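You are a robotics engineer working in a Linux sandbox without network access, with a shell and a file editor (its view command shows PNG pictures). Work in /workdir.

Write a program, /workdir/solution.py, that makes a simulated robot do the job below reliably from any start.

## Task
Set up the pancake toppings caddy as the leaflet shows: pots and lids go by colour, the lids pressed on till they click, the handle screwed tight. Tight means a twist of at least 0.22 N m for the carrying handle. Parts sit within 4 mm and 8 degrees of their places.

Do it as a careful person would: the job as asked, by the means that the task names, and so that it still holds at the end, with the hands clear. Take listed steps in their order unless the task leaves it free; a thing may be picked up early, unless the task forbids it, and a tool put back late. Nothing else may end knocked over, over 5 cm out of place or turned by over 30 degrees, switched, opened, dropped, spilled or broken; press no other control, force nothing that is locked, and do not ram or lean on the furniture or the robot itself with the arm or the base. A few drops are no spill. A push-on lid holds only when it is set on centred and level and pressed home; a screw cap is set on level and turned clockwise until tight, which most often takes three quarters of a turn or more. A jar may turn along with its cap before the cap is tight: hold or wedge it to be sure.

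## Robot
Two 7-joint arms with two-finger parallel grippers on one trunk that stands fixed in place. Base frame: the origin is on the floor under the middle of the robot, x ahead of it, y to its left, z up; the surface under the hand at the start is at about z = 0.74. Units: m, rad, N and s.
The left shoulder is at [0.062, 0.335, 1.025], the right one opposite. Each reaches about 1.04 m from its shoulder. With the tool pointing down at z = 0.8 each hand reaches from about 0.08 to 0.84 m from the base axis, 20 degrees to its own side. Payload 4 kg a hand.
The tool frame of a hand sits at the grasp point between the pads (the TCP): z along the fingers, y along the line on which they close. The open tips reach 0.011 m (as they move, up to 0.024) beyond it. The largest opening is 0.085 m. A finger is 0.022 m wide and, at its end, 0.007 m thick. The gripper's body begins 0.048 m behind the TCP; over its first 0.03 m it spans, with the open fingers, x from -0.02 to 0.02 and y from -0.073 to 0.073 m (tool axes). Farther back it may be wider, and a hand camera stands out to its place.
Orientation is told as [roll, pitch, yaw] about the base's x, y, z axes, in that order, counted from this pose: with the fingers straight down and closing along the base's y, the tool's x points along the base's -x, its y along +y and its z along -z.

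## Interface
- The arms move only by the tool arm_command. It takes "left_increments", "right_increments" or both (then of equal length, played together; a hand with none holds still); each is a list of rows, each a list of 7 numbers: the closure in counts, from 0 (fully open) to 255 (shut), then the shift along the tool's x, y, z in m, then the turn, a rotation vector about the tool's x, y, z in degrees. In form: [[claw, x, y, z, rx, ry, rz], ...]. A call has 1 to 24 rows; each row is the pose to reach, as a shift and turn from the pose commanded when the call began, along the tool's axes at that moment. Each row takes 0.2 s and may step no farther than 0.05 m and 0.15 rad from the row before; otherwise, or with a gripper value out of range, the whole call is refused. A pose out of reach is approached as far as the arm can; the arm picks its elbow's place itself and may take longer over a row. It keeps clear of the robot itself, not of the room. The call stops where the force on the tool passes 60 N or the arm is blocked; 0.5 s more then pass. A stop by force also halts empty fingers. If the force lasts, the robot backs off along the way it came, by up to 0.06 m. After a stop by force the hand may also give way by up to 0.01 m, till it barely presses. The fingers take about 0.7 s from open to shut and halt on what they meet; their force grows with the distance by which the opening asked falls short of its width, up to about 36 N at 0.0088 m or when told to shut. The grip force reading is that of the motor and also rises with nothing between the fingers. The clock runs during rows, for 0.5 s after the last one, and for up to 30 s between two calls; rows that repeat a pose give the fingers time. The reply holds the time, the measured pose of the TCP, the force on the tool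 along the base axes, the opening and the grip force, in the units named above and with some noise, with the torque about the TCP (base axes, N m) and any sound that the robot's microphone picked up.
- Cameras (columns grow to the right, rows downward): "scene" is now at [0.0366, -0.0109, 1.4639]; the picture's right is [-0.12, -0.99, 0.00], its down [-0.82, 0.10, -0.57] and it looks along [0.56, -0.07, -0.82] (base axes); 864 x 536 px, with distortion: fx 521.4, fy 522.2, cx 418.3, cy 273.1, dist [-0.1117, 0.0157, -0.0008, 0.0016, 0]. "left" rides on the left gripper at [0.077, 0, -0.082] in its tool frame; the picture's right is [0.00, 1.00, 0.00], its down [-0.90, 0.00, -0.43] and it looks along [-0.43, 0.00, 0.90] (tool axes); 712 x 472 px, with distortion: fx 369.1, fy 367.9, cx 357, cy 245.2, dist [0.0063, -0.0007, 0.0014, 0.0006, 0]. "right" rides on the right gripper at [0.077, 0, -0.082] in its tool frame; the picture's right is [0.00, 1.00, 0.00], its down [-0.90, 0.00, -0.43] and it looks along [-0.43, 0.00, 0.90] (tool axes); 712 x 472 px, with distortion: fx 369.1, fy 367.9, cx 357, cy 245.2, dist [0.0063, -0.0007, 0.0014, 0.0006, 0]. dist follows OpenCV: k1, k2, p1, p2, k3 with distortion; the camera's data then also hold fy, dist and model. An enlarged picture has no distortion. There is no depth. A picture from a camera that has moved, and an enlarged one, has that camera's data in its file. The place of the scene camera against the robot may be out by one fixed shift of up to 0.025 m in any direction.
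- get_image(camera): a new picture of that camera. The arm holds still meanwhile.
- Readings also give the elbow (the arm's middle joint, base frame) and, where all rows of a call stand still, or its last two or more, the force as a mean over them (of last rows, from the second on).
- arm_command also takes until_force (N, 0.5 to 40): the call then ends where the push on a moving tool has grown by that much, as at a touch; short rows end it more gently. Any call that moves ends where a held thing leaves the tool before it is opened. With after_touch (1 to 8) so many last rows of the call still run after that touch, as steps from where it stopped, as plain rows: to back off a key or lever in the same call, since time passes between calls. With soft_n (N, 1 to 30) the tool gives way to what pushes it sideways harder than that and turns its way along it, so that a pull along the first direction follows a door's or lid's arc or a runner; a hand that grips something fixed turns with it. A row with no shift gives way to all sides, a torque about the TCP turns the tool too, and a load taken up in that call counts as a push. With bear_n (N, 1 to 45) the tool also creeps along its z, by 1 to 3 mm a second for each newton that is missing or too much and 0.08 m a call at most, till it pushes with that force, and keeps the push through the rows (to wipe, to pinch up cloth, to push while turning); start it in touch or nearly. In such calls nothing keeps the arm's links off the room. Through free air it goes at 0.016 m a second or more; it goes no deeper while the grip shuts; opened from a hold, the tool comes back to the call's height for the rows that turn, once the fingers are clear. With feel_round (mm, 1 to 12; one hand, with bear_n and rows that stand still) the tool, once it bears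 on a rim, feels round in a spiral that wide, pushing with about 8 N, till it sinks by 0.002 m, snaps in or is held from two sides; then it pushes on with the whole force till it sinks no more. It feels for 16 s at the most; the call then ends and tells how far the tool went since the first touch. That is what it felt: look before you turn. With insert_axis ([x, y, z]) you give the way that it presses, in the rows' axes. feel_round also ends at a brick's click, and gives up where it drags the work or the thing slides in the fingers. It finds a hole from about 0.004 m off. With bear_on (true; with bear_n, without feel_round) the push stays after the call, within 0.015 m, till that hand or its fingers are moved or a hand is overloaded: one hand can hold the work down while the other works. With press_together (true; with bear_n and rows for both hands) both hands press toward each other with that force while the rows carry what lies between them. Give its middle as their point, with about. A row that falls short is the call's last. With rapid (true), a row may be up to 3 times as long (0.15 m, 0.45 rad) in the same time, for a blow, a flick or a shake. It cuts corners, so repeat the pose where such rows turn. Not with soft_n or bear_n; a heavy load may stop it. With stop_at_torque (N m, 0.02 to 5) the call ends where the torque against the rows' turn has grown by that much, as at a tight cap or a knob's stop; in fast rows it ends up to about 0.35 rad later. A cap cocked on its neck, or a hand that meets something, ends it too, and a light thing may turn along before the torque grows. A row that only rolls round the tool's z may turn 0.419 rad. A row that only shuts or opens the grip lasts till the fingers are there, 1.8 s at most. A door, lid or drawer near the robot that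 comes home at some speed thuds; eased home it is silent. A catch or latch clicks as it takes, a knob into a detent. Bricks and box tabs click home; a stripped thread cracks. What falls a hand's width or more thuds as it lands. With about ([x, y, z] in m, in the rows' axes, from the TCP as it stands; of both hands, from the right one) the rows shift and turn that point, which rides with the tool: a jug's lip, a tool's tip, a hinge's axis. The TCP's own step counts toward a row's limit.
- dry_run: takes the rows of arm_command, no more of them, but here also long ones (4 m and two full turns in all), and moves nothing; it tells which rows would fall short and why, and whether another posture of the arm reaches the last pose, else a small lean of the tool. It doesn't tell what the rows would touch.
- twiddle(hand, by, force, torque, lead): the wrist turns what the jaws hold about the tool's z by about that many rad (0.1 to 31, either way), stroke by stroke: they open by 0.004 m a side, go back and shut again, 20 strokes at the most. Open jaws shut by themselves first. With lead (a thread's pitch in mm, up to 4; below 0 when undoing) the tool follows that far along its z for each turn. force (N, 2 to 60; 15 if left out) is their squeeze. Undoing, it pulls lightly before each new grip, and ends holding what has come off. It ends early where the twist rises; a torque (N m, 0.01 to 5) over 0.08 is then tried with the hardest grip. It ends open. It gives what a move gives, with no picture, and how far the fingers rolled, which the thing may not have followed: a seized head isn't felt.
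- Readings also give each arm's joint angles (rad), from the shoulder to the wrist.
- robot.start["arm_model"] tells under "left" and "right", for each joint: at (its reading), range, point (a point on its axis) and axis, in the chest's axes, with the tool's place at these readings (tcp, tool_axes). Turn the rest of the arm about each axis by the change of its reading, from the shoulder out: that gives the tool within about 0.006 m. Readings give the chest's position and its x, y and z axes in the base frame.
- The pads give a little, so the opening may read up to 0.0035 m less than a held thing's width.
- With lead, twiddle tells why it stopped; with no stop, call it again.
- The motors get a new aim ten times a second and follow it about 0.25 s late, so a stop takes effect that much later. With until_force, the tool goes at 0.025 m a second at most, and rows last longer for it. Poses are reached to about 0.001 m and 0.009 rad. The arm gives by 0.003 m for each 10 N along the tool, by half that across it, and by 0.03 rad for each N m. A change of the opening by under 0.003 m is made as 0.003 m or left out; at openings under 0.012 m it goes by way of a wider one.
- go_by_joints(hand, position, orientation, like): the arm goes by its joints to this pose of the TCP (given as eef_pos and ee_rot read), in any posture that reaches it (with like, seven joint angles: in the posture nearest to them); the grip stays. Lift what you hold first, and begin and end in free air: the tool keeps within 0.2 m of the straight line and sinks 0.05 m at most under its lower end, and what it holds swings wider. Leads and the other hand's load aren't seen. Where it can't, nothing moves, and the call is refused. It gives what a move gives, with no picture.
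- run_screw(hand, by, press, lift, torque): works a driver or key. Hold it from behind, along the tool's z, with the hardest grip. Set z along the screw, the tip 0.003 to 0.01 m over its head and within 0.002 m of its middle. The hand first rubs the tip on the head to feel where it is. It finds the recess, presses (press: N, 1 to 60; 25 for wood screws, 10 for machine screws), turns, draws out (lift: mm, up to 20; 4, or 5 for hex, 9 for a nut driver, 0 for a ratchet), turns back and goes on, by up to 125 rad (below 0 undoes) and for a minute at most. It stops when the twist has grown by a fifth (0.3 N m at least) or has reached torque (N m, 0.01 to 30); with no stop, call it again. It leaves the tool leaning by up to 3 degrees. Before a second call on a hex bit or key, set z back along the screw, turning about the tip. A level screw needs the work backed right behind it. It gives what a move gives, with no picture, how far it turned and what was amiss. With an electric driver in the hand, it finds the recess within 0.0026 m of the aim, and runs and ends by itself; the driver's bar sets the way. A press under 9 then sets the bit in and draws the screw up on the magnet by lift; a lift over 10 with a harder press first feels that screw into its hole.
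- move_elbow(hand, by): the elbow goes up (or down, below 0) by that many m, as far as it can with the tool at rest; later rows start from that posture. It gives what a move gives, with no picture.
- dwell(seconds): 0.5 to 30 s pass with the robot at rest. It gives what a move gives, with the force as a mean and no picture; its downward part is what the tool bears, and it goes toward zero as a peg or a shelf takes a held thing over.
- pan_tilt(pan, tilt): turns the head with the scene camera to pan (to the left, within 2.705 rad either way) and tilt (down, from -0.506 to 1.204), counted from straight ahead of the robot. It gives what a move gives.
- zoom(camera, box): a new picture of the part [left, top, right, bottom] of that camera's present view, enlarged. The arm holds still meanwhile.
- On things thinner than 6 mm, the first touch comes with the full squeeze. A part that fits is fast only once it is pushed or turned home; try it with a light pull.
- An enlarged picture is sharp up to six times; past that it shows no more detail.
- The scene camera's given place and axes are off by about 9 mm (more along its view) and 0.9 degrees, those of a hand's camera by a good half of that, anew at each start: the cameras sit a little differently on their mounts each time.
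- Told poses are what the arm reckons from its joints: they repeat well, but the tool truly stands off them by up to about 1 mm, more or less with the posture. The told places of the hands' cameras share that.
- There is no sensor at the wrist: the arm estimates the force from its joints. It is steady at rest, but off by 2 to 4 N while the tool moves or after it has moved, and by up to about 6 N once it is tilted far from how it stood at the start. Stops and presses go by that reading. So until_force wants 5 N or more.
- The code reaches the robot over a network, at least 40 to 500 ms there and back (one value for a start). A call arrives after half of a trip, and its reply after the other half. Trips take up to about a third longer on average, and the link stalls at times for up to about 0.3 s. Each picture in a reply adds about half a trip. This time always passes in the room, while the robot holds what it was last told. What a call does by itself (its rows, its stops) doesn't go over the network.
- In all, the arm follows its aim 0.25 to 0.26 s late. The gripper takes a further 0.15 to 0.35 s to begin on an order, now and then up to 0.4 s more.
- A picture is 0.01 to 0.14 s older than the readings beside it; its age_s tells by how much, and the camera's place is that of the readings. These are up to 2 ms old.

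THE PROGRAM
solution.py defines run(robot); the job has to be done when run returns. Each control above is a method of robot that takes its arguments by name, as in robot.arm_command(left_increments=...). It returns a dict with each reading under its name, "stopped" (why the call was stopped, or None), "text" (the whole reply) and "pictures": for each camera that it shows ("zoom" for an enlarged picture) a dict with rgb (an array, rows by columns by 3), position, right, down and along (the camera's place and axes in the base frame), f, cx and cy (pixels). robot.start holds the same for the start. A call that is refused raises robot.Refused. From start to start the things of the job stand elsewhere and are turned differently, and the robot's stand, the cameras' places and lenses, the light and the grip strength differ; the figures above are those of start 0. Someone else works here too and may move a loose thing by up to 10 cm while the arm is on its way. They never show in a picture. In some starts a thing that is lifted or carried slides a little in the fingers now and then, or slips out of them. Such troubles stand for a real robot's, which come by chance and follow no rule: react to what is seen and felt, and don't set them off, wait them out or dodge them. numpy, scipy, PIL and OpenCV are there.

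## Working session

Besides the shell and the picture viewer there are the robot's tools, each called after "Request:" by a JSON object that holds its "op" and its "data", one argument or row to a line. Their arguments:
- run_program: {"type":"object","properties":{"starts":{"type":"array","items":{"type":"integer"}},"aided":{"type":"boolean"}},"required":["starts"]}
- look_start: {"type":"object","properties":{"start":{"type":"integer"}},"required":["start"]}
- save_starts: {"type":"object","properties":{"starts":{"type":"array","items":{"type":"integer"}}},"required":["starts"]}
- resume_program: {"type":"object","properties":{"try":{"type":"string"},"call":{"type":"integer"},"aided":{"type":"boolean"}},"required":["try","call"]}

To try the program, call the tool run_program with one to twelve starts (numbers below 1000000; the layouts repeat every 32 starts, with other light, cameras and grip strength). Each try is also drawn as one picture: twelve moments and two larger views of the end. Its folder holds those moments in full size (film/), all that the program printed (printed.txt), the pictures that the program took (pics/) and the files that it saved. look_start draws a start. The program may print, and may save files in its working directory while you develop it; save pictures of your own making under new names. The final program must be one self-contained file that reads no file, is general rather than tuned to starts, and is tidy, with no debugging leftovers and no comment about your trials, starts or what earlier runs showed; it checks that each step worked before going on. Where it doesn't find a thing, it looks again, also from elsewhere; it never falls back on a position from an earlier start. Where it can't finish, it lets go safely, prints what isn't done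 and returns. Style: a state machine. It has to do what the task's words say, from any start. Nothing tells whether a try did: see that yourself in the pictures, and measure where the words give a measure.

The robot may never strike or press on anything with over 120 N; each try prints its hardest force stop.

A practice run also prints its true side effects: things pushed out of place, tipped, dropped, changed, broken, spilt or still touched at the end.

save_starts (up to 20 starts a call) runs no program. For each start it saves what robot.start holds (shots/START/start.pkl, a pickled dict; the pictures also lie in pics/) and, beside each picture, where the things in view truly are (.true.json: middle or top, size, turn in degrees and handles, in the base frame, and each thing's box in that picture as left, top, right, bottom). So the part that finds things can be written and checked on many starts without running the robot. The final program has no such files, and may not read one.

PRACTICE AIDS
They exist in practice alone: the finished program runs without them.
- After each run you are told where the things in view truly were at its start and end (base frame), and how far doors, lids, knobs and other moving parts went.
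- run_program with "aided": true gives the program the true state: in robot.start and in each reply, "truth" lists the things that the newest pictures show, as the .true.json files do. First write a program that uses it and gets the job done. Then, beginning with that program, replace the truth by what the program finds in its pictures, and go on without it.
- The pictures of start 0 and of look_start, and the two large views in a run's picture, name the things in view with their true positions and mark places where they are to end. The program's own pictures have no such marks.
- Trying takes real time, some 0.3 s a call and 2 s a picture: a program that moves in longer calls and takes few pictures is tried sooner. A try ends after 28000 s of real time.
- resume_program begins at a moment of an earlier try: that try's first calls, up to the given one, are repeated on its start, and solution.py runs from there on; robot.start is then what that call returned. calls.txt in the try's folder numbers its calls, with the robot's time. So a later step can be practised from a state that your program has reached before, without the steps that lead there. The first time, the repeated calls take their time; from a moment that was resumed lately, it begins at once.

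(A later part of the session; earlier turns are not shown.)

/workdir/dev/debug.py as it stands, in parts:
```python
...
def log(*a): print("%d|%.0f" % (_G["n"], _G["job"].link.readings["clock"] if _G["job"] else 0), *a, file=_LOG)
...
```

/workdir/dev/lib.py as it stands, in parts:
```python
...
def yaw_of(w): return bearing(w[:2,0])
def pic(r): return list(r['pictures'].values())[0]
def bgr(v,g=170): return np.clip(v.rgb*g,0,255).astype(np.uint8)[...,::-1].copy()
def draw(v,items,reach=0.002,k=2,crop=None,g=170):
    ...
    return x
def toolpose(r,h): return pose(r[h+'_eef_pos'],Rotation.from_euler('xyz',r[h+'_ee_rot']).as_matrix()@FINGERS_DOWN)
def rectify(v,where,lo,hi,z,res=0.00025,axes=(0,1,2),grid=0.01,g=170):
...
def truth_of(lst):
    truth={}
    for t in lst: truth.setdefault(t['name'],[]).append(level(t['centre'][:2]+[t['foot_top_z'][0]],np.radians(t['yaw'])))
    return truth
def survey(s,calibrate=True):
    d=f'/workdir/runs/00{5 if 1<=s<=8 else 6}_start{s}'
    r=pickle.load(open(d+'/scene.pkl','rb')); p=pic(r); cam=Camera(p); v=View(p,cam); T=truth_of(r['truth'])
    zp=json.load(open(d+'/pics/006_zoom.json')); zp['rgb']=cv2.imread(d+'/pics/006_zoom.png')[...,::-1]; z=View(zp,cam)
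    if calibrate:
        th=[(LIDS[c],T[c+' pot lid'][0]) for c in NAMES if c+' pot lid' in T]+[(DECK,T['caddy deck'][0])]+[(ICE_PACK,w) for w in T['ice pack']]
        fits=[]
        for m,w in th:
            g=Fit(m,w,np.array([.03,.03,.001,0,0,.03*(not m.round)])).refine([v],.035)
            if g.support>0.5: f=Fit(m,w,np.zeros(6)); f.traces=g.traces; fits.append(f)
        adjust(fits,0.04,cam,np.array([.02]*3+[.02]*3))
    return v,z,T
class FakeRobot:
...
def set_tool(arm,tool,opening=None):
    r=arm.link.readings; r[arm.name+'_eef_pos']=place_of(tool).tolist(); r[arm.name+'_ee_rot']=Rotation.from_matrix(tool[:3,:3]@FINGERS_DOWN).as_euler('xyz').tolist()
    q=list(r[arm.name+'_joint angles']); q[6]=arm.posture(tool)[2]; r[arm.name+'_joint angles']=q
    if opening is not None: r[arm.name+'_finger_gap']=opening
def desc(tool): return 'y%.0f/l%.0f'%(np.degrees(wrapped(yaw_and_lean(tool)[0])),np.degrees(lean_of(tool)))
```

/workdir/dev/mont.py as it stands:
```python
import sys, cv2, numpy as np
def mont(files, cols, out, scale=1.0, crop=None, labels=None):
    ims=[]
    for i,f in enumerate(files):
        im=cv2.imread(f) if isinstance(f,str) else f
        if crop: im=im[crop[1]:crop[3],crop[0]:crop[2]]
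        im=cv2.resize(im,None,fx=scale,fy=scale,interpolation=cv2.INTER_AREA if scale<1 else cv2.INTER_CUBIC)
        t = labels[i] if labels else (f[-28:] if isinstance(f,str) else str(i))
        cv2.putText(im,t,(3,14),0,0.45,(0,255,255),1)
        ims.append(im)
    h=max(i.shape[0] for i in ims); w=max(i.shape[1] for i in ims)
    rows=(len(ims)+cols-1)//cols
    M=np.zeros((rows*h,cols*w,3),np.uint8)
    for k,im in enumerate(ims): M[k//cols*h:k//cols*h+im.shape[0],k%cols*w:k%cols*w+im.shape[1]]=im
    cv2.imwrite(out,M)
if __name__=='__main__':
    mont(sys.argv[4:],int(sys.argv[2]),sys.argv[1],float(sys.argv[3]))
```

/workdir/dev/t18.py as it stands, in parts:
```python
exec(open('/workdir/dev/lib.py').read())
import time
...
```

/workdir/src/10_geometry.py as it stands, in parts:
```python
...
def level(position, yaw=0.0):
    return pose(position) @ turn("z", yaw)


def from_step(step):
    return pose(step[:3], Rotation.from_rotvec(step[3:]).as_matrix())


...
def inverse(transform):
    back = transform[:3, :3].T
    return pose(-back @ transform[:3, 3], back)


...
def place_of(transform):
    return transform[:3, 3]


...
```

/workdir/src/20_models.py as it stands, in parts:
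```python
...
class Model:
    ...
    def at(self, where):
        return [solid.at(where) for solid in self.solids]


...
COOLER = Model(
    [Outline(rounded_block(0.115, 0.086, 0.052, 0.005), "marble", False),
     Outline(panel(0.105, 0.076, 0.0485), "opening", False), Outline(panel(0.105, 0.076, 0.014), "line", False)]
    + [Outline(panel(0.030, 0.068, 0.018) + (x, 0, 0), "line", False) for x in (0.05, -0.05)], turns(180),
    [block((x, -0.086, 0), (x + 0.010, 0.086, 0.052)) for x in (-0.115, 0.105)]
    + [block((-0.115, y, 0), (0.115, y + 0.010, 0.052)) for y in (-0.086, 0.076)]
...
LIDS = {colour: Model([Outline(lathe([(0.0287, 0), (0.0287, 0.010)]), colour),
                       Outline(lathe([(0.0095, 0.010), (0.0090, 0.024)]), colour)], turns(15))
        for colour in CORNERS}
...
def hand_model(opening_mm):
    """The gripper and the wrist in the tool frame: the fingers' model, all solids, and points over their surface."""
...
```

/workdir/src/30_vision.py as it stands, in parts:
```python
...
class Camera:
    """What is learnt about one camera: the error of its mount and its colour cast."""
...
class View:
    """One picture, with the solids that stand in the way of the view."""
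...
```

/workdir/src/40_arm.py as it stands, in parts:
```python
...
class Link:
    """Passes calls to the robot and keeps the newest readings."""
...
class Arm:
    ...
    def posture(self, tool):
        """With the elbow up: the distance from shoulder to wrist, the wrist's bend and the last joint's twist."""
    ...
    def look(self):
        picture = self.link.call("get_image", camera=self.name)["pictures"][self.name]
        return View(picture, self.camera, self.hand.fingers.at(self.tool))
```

```bash
cd /workdir && cut -c1-170 runs/012_start6/log.txt | sed -n '150,260p' | grep -v "fit conf.* pot\|cand\|hold" | head -60; cat > dev/replay.py <<'EOF'
"""replay.py run_dir : exec helpers; load(run) -> calls list; view(run,n) -> View with the calibration of that run"""
exec(open('/workdir/dev/lib.py').read())
import re
class Run:
    def __init__(s,name):
        s.d='/workdir/runs/'+name; f=open(s.d+'/replies.pkl','rb'); s.start=pickle.load(f); s.calls=[None]
        while True:
            try: s.calls.append(pickle.load(f))
            except Exception: break
        s.log=open(s.d+'/log.txt').read(); m=re.findall(r'calib True \(([^)]*)\)',s.log)[-3:]
        s.cams={}
        n=int(name.split('start')[1])
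        for k,x in zip(('left','right','scene'),m):
            p=glob.glob(s.d+f'/pics/000_{k}.png') or sorted(glob.glob(s.d+f'/pics/*_{k}.png'))
            s.cams[k]=Camera({'rgb':cv2.imread(p[0])[...,::-1]}); s.cams[k].mount_error=from_step(np.array(x.split(),float)/1000)
        s.cams['zoom']=s.cams.get('scene')
    def reply(s,n):
        r=dict(s.calls[n][2]); r['pictures']={k:dict(p,rgb=cv2.imread(s.d+'/pics/%03d_%s.png'%(n,k))[...,::-1].copy()) for k,p in r['pictures'].items() if os.path.exists(s.d+'/pics/%03d_%s.png'%(n,k))}
        return r
    def tool(s,n,h):
        while h+'_eef_pos' not in s.calls[n][2]: n-=1
        return toolpose(s.calls[n][2],h),s.calls[n][2][h+'_finger_gap']
    def view(s,n):
        r=s.reply(n); k,p=list(r['pictures'].items())[0]; scr=[]
        if k in('left','right'):
            t,g=s.tool(n,k); scr=hand_model(round(g*1000)).fingers.at(t)
        return View(p,s.cams[k],scr)
    def truth(s,n): return truth_of(s.calls[n][2].get('truth',[]))
    def looks(s,a=0,b=10**6): return [n for n in range(max(a,1),min(b,len(s.calls))) if s.calls[n][0] in('get_image','zoom')]
EOF
ls runs/012_start6/pics | head -5
```

```text
218|469     arm_command STOP touch  
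218|469 RELEASE red pot at (0.2 0.3 5.4)0.3d F[ 0.  -0.8 -0.4]
221|472   fit rele red pot 0.68/81 (-3.0 -0.6 0.3)1.7d T(-4.1 -1.3 -2.7)
221|472 CHOOSE red pot 
222|472 APPROACH yellow pot right cost 0.2 w52 yaw -174 lean 0 final True from (632.1 -220.2 766.2) to (592.5 12.1 770.0)
224|475 GRASP yellow pot 
234|487 CARRY yellow pot held (-0.2 -0.4 0.1)1.7d gap 51.4
236|491   SLID (-1.4 0.0 0.7)1.5d
236|491   fit conf deck 0.85/237 (0.7 -0.5 0.4)0.0d T(-1.3 -1.3 -1.1)-0.1d
238|493   fit conf deck 0.81/214 (-0.2 0.0 -0.3)0.1d T(-1.5 -1.3 -1.4)-0.0d
243|498 INSERT yellow pot 
244|500     arm_command STOP touch  
244|500 RELEASE yellow pot at (0.2 -0.2 1.4)0.4d F[-1.1 -1.4 -0.6]
247|503   fit rele yellow pot 0.51/82 (0.4 0.5 0.3)0.8d T(-2.6 -0.7 -0.6)
247|503 CHOOSE yellow pot 
248|503 APPROACH green pot right cost 0.3 w52 yaw -169 lean 0 final True from (720.8 -202.2 766.1) to (508.0 -82.4 770.1)
250|507 GRASP green pot 
260|519 CARRY green pot held (0.1 0.2 -0.1)0.3d gap 52.2
262|523   fit conf deck 1.00/251 (-0.3 0.5 0.2)0.1d T(-1.8 -0.8 -1.2)-0.1d
267|528 INSERT green pot 
268|531     arm_command STOP touch  
268|531 RELEASE green pot at (-0.2 -0.6 1.1)0.4d F[ 0.3 -0.3 -0.7]
271|534   fit rele green pot 0.69/84 (-0.7 -0.7 0.6)2.3d T(-2.1 -0.5 -0.1)
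271|534 CHOOSE green pot 
272|534 APPROACH blue pot right cost 0.4 w52 yaw -170 lean 0 final True from (739.6 -289.5 765.9) to (494.2 -5.0 770.3)
274|538 GRASP blue pot 
284|549 CARRY blue pot held (-0.4 -0.0 -0.1)1.7d gap 52.2
285|552 TROUBLE right arm: the arm fell short
285|552 RECOVER blue pot 
286|554 CARRY blue pot held (0.0 -0.0 -0.0)0.0d gap 52.2
288|559   fit conf deck 1.00/183 (0.4 0.7 0.1)0.0d T(-1.4 -0.1 -1.1)-0.1d
293|565 INSERT blue pot 
294|567     arm_command STOP touch  
294|567 RELEASE blue pot at (0.6 -0.0 0.7)0.3d F[-0.2  0.2 -0.3]
297|570   fit rele blue pot 0.73/84 (0.3 -0.7 0.4)3.0d T(-2.0 0.0 -0.2)
297|570 CHOOSE blue pot 
298|570 APPROACH yellow lid right cost 1.0 w19 yaw -178 lean 0 final True from (435.6 -291.5 752.2) to (593.2 12.9 815.4)
300|575   fit conf yellow lid 0.98/86 (1.9 0.8 0.1)0.6d T(-1.5 0.3 0.3)
300|575 GRASP yellow lid 
307|583   fit conf yellow lid 1.00/79 (0.3 0.1 0.1)1.1d T(-1.1 0.4 0.3)
309|585   fit conf yellow lid 1.00/78 (0.1 -0.5 0.1)0.8d T(-1.0 -0.1 0.4)
310|587 CARRY yellow lid held (0.5 0.1 -0.6)1.9d gap 20.0
312|591   fit conf deck 0.81/210 (0.2 -1.2 -0.0)0.1d T(-1.2 -1.3 -1.1)-0.0d
317|596 INSERT yellow lid 
318|598     arm_command STOP touch  
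318|598 PRESS yellow lid at (0.1 1.1 3.0)0.3d F[-0.3  0.9  1.9]
322|602     arm_command   snap 
323|603 RELEASE yellow lid at (0.1 0.8 1.0)0.3d F[-1.2  0.8  2.7]
326|606   fit rele yellow lid 0.38/86 (-0.5 -1.2 0.1)1.9d T(-1.2 -2.4 -0.5)
326|606 TROUBLE it does not sit in its place
326|606 RECOVER yellow lid 
326|606 SURVEY yellow lid 
327|611 TROUBLE right arm: the arm fell short
327|611 RECOVER yellow lid 
327|611 SURVEY yellow lid 
328|612 TROUBLE right arm: the arm fell short
328|612 RECOVER yellow lid 
328|612 SURVEY yellow lid 
329|614 TROUBLE right arm: the arm fell short
329|614 RECOVER yellow lid 
000_left.json
000_left.png
000_right.json
000_right.png
000_scene.json
```

```bash
cd /workdir && cat > dev/t20.py <<'EOF'
exec(open('/workdir/dev/replay.py').read())
R=Run('012_start6')
for n in (284,285,326,327,328):
    c,k,r=R.calls[n]; print(n,c,r['right_eef_pos'],r['right_ee_rot'],r['right_joint angles'])
    if c=='arm_command': print('   ',len(k['right_increments']),np.round(k['right_increments'][-1],3),r['text'].split('head pan')[1][20:400])
ims=[]
for n in (44,46,60,75,77,91,108,110,326):
    v=R.view(n); T=R.truth(n)
    ims.append(draw(v,[(COOLER.outlines,T['marble cooler'][0])] if n<300 else [(LIDS['yellow'].outlines,level(place_of(T['yellow pot lid'][0])))],0.004,k=1,g=200))
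mont(ims,3,'/tmp/a.png',0.8)
EOF
python3 dev/t20.py
```

```text
284 arm_command [0.7415, -0.2896, 0.8186] [0.005, 0.0, -2.892] [-0.208, 1.346, -1.271, 0.688, -1.937, -1.562, 2.948]
    4 [126.      0.      0.     -0.025   0.      0.      0.   ] 8]
285 arm_command [0.7351, -0.2901, 0.9568] [0.002, -0.002, -2.892] [-0.093, 1.293, -1.876, 0.405, -1.398, -1.948, 3.067]
    22 [126.     -0.169  -0.337  -0.043  -0.     -0.181  36.113] 8]Traceback (most recent call last):
  File "/workdir/dev/t20.py", line 4, in <module>
    c,k,r=R.calls[n]; print(n,c,r['right_eef_pos'],r['right_ee_rot'],r['right_joint angles'])
                                ~^^^^^^^^^^^^^^^^^
KeyError: 'right_eef_pos'
```

View /tmp/a.png

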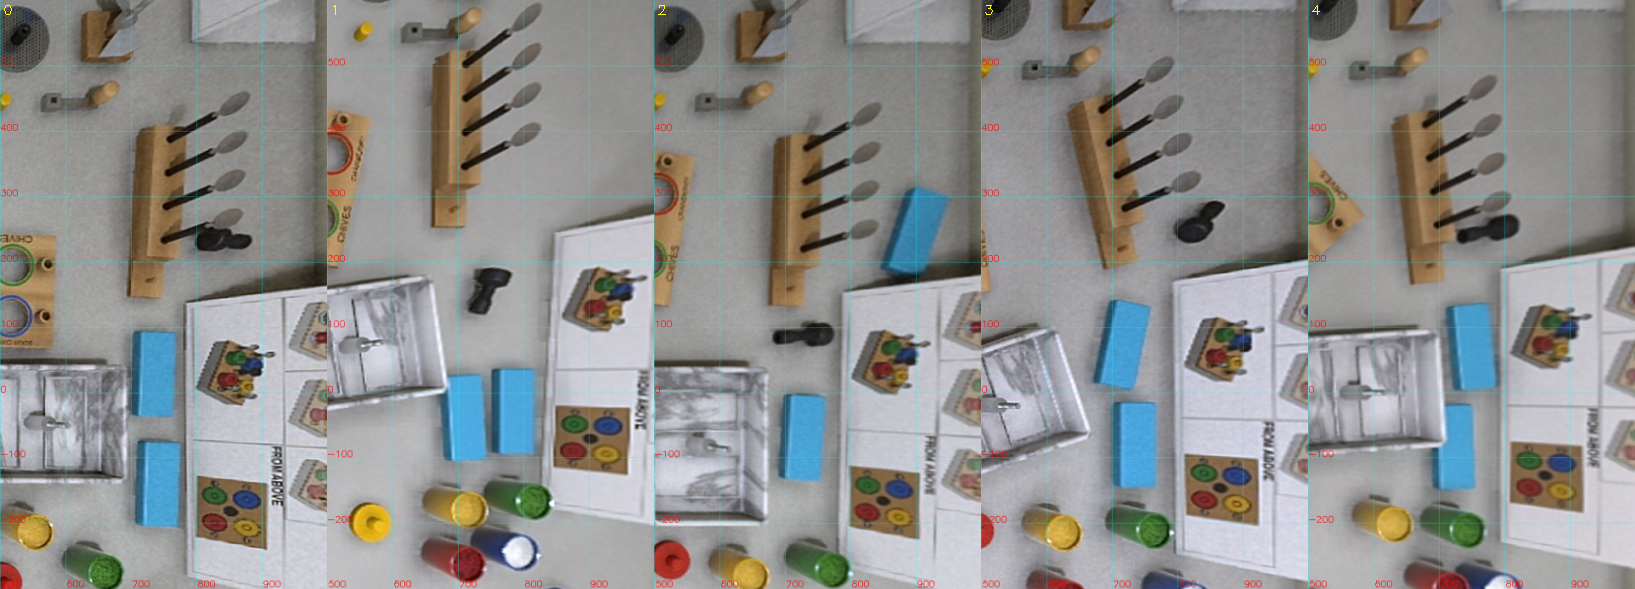

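```bash
cd /workdir && cat > dev/t20.py <<'EOF'
exec(open('/workdir/dev/replay.py').read())
R=Run(sys.argv[1]); L=Link(FakeRobot(6)); A={h:Arm(L,h) for h in('left','right')}
last={}
for n in range(1,len(R.calls)):
    c,k,r=R.calls[n]
    for h in sys.argv[2:]:
        if r and h+'_eef_pos' in r:
            q=np.array(r[h+'_joint angles'])
            if h not in last or np.abs(q-last[h]).max()>0.45:
                t=toolpose(r,h); print(n,h[0],c[:5],np.round(place_of(t),2),desc(t),np.round(q,2),np.round(A[h].posture(t),2),np.round(r[h+'_elbow'],2)); last[h]=q
EOF
python3 dev/t20.py 012_start6 right; python3 -c "
import pickle
S=pickle.load(open('/workdir/shots/6/start.pkl','rb'))
print(S['arm_model']['right']['range'])"
```

```text
1 r go_by [ 0.46 -0.29  1.02] y0/l0 [-0.77  0.7  -1.51  1.63  0.7   1.48  2.35] [0.5  1.24 3.04] [ 0.24 -0.52  1.35]
2 r go_by [ 0.34 -0.52  1.08] y-90/l0 [-0.66  0.07 -0.07  1.68  0.01  1.4   2.16] [0.5  1.39 2.15] [ 0.08 -0.35  1.45]
18 r arm_c [ 0.52 -0.16  0.99] y-40/l3 [ 0.12  0.5  -0.4   1.44  0.25  1.23  1.89] [0.56 1.21 2.05] [ 0.26 -0.31  1.4 ]
20 r arm_c [ 0.61 -0.18  0.97] y-160/l3 [ 0.3   0.71  0.09  1.07 -0.05  1.42  0.12] [0.64 1.42 0.08] [ 0.32 -0.25  1.34]
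22 r arm_c [ 0.56 -0.23  0.94] y80/l3 [ 0.51  0.58  0.58  1.49 -0.39  1.16 -1.6 ] [ 0.55  1.11 -1.89] [ 0.27 -0.22  1.37]
24 r arm_c [ 0.59 -0.22  0.94] y140/l3 [ 0.35  0.66  0.31  1.27 -0.24  1.27 -0.72] [ 0.6   1.26 -0.87] [ 0.31 -0.25  1.36]
26 r arm_c [ 0.57 -0.18  0.91] y-100/l3 [ 0.23  0.66 -0.16  1.37  0.16  1.15  0.97] [0.58 1.15 1.05] [ 0.31 -0.28  1.36]
28 r arm_c [ 0.55 -0.18  0.91] y-60/l3 [ 0.12  0.62 -0.34  1.47  0.28  1.08  1.56] [0.55 1.06 1.73] [ 0.3  -0.31  1.37]
30 r arm_c [ 0.34 -0.52  1.08] y-90/l0 [-0.67  0.08 -0.07  1.67  0.    1.4   2.16] [0.5  1.4  2.15] [ 0.08 -0.35  1.44]
74 r arm_c [ 0.53 -0.03  0.94] y-20/l3 [ 0.32  0.72 -0.52  1.26  0.4   1.24  1.94] [0.6  1.2  2.19] [ 0.32 -0.25  1.34]
76 r arm_c [ 0.57 -0.03  0.94] y-160/l3 [ 0.54  0.79  0.03  1.01 -0.03  1.39 -0.17] [ 0.65  1.4  -0.19] [ 0.32 -0.18  1.32]
78 r arm_c [ 0.73 -0.12  0.84] y-90/l15 [ 0.09  1.15 -0.36  0.67  0.07  1.28  1.32] [0.7  1.31 1.44] [ 0.44 -0.3   1.2 ]
90 r arm_c [ 0.61 -0.07  0.8 ] y-81/l15 [ 0.11  0.96 -0.41  1.26  0.09  0.91  1.32] [0.6  0.94 1.59] [ 0.4  -0.3   1.27]
106 r arm_c [ 0.34 -0.52  1.08] y-90/l0 [-0.81  0.08 -0.23  1.67  0.02  1.4   2.15] [0.5  1.39 2.15] [ 0.08 -0.36  1.44]
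138 r arm_c [0.58 0.09 0.87] y-131/l16 [ 0.54  0.82 -0.23  1.26  0.17  0.81  0.09] [0.6  0.81 0.24] [ 0.33 -0.18  1.31]
139 r arm_c [0.62 0.22 0.83] y-140/l20 [ 0.74  1.13 -0.12  0.73  0.16  0.94 -0.15] [ 0.69  0.96 -0.1 ] [ 0.34 -0.08  1.2 ]
155 r arm_c [0.54 0.18 0.89] y122/l18 [ 0.68  1.07 -0.02  0.62 -0.29  1.39 -1.66] [ 0.71  1.42 -1.67] [ 0.35 -0.1   1.23]
156 r arm_c [0.47 0.15 0.82] y46/l53 [ 0.41  1.   -0.76  2.04 -0.58 -0.9  -2.25] [0.4  0.64 0.11] [ 0.39 -0.2   1.25]
167 r arm_c [ 0.36 -0.44  1.06] y-74/l6 [-0.67  0.   -0.39  1.83 -3.05 -1.25 -1.03] [0.45 1.25 2.09] [ 0.06 -0.33  1.45]
168 r arm_c [ 0.34 -0.52  1.08] y-90/l0 [-1.22  0.11 -0.7   1.66 -3.06 -1.4  -1.06] [0.5  1.4  2.15] [ 0.07 -0.37  1.44]
196 r arm_c [ 0.5  -0.39  0.96] y80/l0 [-0.85  0.73 -1.24  1.62 -2.44 -1.31  0.89] [ 0.51  1.09 -1.62] [ 0.23 -0.54  1.34]
197 r arm_c [ 0.62 -0.29  0.86] y-148/l0 [-0.47  1.21 -1.42  1.29 -1.96 -1.54  2.91] [0.59 1.07 0.49] [ 0.4  -0.52  1.18]
209 r arm_c [ 0.61 -0.06  0.86] y-169/l0 [ 0.01  1.21 -1.32  1.09 -2.   -1.52  2.28] [ 0.63  1.17 -0.27] [ 0.45 -0.34  1.18]
237 r arm_c [0.6  0.01 0.86] y-142/l2 [ 0.21  1.26 -1.34  0.88 -1.96 -1.62  2.75] [0.67 1.31 0.1 ] [ 0.45 -0.26  1.16]
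261 r arm_c [ 0.51 -0.08  0.86] y-155/l0 [-0.12  1.13 -1.39  1.53 -2.02 -1.42  2.25] [ 0.53  0.93 -0.07] [ 0.44 -0.39  1.21]
273 r arm_c [ 0.74 -0.29  0.86] y-170/l0 [-0.2   1.29 -1.29  0.64 -1.97 -1.63  2.91] [0.7  1.42 0.12] [ 0.45 -0.42  1.15]
285 r arm_c [ 0.74 -0.29  0.96] y-166/l0 [-0.09  1.29 -1.88  0.4  -1.4  -1.95  3.07] [0.72 1.69 0.18] [ 0.46 -0.38  1.15]
287 r arm_c [ 0.49 -0.01  0.86] y159/l0 [ 0.06  1.23 -1.49  1.39 -1.92 -1.56  1.33] [ 0.57  1.01 -1.02] [ 0.46 -0.32  1.17]
299 r arm_c [ 0.44 -0.29  0.85] y-178/l0 [-0.7   1.29 -1.7   1.99 -1.89 -1.57  1.87] [ 0.4   0.67 -0.06] [ 0.36 -0.6   1.15]
311 r arm_c [0.59 0.01 0.87] y-142/l1 [ 0.17  1.32 -1.56  0.96 -1.77 -1.7   2.66] [0.65 1.25 0.09] [ 0.46 -0.27  1.13]
327 r arm_c [ 0.44 -0.31  1.02] y-111/l0 [-0.64  1.21 -2.15  1.7  -2.06 -2.05  3.06] [0.49 1.22 1.14] [ 0.37 -0.57  1.18]
[[-3.05433, 3.05433], [-2.19911, 2.19911], [-3.05433, 3.05433], [0.03491, 2.53073], [-3.05433, 3.05433], [-2.04204, 2.04204], [-3.05433, 3.05433]]
```

```bash
cd /workdir && cat > dev/t21.py <<'EOF'
exec(open('/workdir/dev/replay.py').read())
R=Run('012_start6')
ims=[]
for n in (44,46,60,75,77,91,108,110,326):
    v=R.view(n); T=R.truth(n)
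    ims.append(draw(v,[(COOLER.outlines,T['marble cooler'][0])] if n<300 else [(LIDS['yellow'].outlines,level(place_of(T['yellow pot lid'][0])))],0.004,k=1,g=200))
mont(ims,3,'/tmp/a.png',0.85)
EOF
python3 dev/t21.py
```

```text
Traceback (most recent call last):
  File "/workdir/dev/t21.py", line 5, in <module>
    v=R.view(n); T=R.truth(n)
  File "<string>", line 24, in view
IndexError: list index out of range
```

View /tmp/a.png

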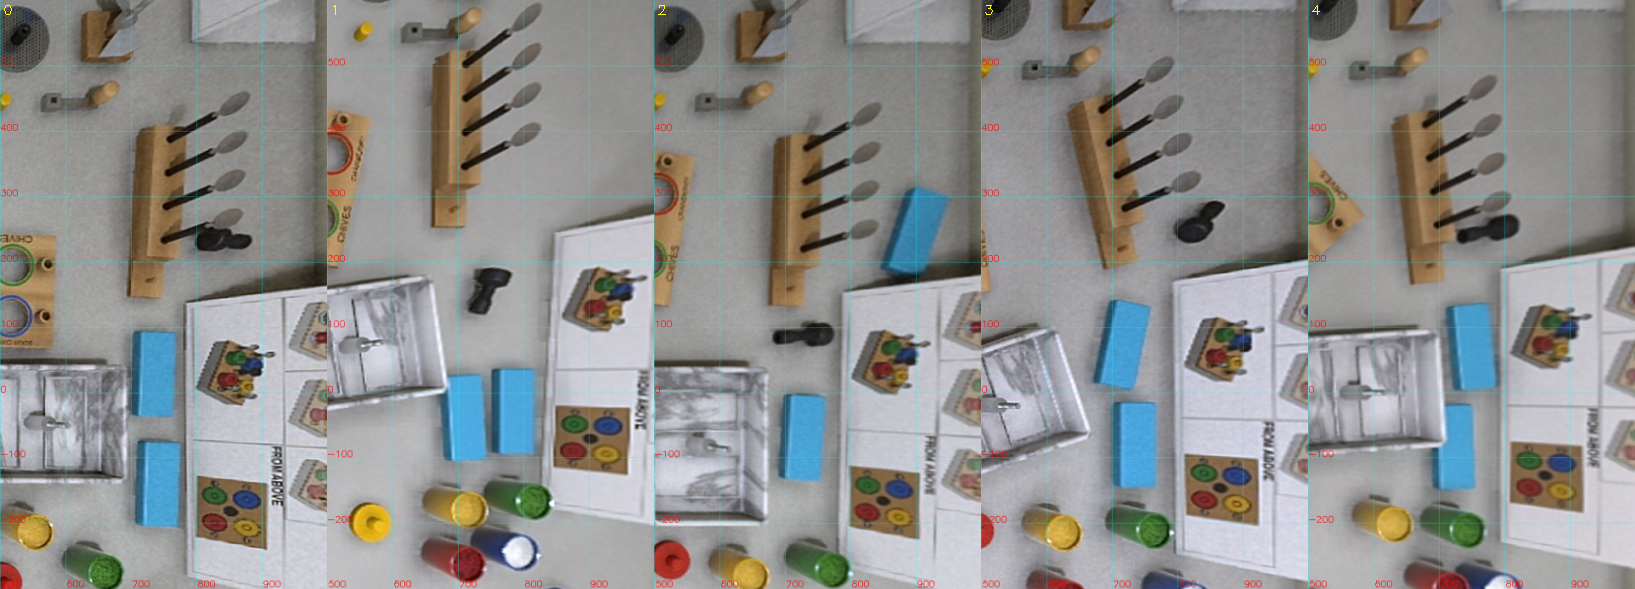

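```bash
cd /workdir && rm /tmp/a.png; ls runs/012_start6/pics | grep -v json | tr '\n' ' ' | cut -c1-900; echo; head -8 runs/012_start6/calls.txt; python3 - <<'EOF'
exec(open('/workdir/dev/replay.py').read())
R=Run('012_start6'); print(R.looks()[:60], len(R.looks())); print([(n,list(R.calls[n][2]['pictures'])) for n in range(1,8)])
EOF
```

```text
000_left.png 000_right.png 000_scene.png 005_scene.png 008_left.png 010_left.png 013_left.png 015_left.png 018_left.png 020_left.png 024_right.png 027_right.png 029_right.png 032_right.png 034_right.png 037_right.png 040_scene.png 041_scene.png 042_zoom.png 043_zoom.png 044_zoom.png 045_zoom.png 046_zoom.png 047_zoom.png 048_zoom.png 049_zoom.png 050_zoom.png 052_scene.png 055_left.png 058_left.png 060_left.png 069_left.png 071_left.png 075_left.png 077_left.png 087_left.png 089_scene.png 093_right.png 095_right.png 098_right.png 106_right.png 108_right.png 111_right.png 113_right.png 116_right.png 126_right.png 127_scene.png 131_left.png 133_left.png 136_left.png 143_left.png 145_left.png 149_left.png 150_zoom.png 161_left.png 162_scene.png 167_right.png 169_right.png 171_right.png 179_right.png 181_right.png 186_right.png 195_scene.png 199_left.png 207_left.png 209_left.png 212_left.pn

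1 3.3 s go_by_joints
2 8.0 s go_by_joints
3 9.2 s pan_tilt
4 9.4 s get_image
5 19.5 s arm_command
6 19.6 s get_image
7 24.3 s arm_command
8 24.5 s get_image
[4, 6, 8, 10, 12, 14, 16, 19, 21, 23, 25, 27, 29, 31, 32, 33, 34, 35, 36, 37, 38, 39, 40, 41, 42, 44, 46, 48, 55, 57, 60, 62, 71, 72, 75, 77, 79, 86, 88, 91, 93, 95, 104, 105, 108, 110, 112, 119, 121, 124, 125, 135, 136, 140, 142, 144, 151, 153, 157, 166] 97
[(1, []), (2, []), (3, []), (4, ['scene']), (5, []), (6, ['left']), (7, [])]
```

```bash
cd /workdir && python3 - <<'EOF'
p='dev/replay.py'; s=open(p).read()
old=s[s.index('    def reply(s,n)'):s.index('    def tool(')]
s=s.replace(old,'''        s.files=dict(zip(s.looks(),sorted((f for f in glob.glob(s.d+'/pics/*.png') if '/000_' not in f),key=lambda f:int(os.path.basename(f).split('_')[0]))))
    def reply(s,n):
        r=dict(s.calls[n][2]); r['pictures']={k:dict(p,rgb=cv2.imread(s.files[n])[...,::-1].copy()) for k,p in r['pictures'].items()}
        return r
''')
open(p,'w').write(s)
EOF
python3 dev/t21.py && ls /tmp/a.png
```

```text
/tmp/a.png
```

View /tmp/a.png

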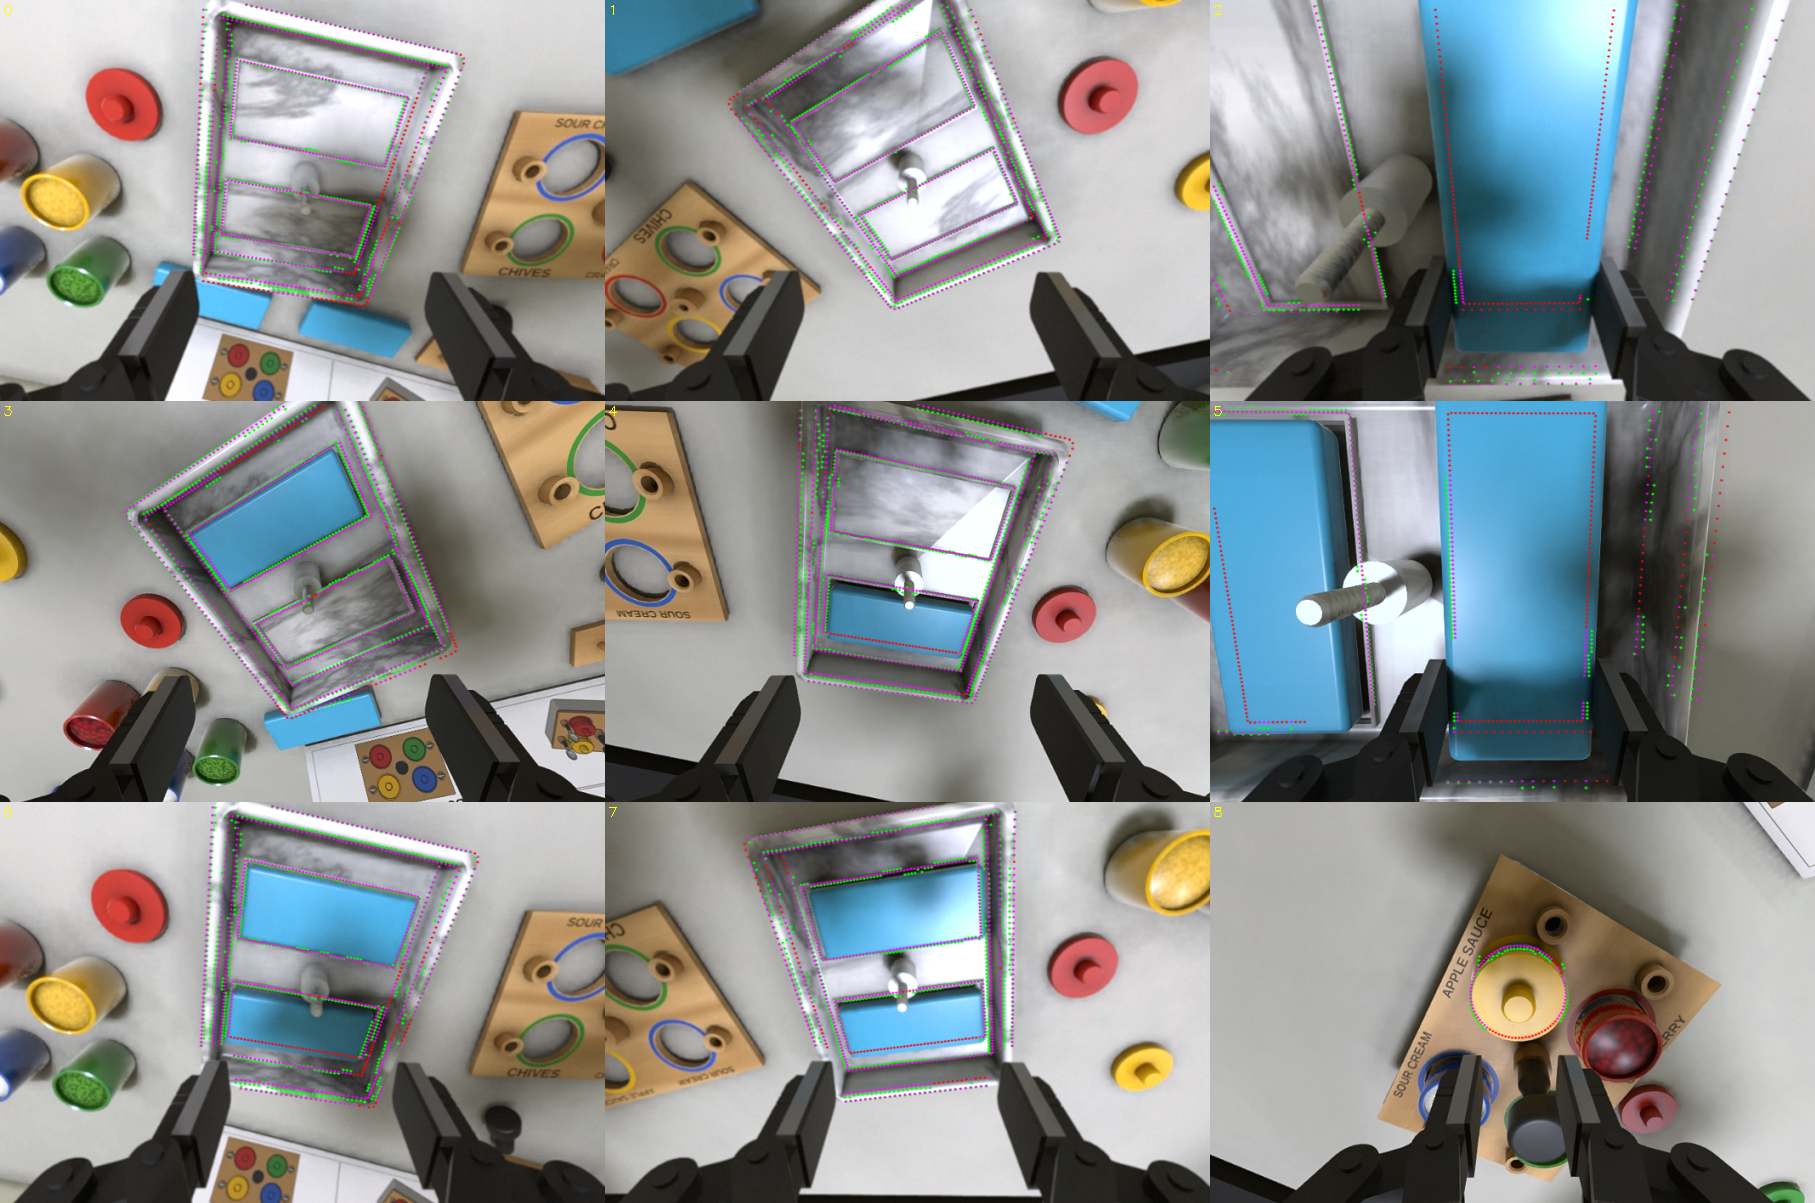

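```bash
cd /workdir && cat > dev/t21.py <<'EOF'
exec(open('/workdir/dev/replay.py').read())
R=Run('012_start6'); w=R.truth(60)['marble cooler'][0]
ims=[]
for n in (60,91):
    v=R.view(n); print(place_of(inverse(w)@v.frame))
    ims.append(rectify(v,w,(-.05,-.085),(.05,.085),0.018,res=0.0002,g=190,grid=0.005))
v=R.view(60); ims.append(cv2.resize(bgr(v,190)[120:420,0:260],None,fx=2.8,fy=2.8,interpolation=cv2.INTER_CUBIC))
mont(ims,3,'/tmp/a.png',0.9)
EOF
python3 dev/t21.py && ls /tmp/a.png
```

```text
[-0.0452 -0.0471  0.1422]
[0.0458 0.0112 0.1576]
/tmp/a.png
```

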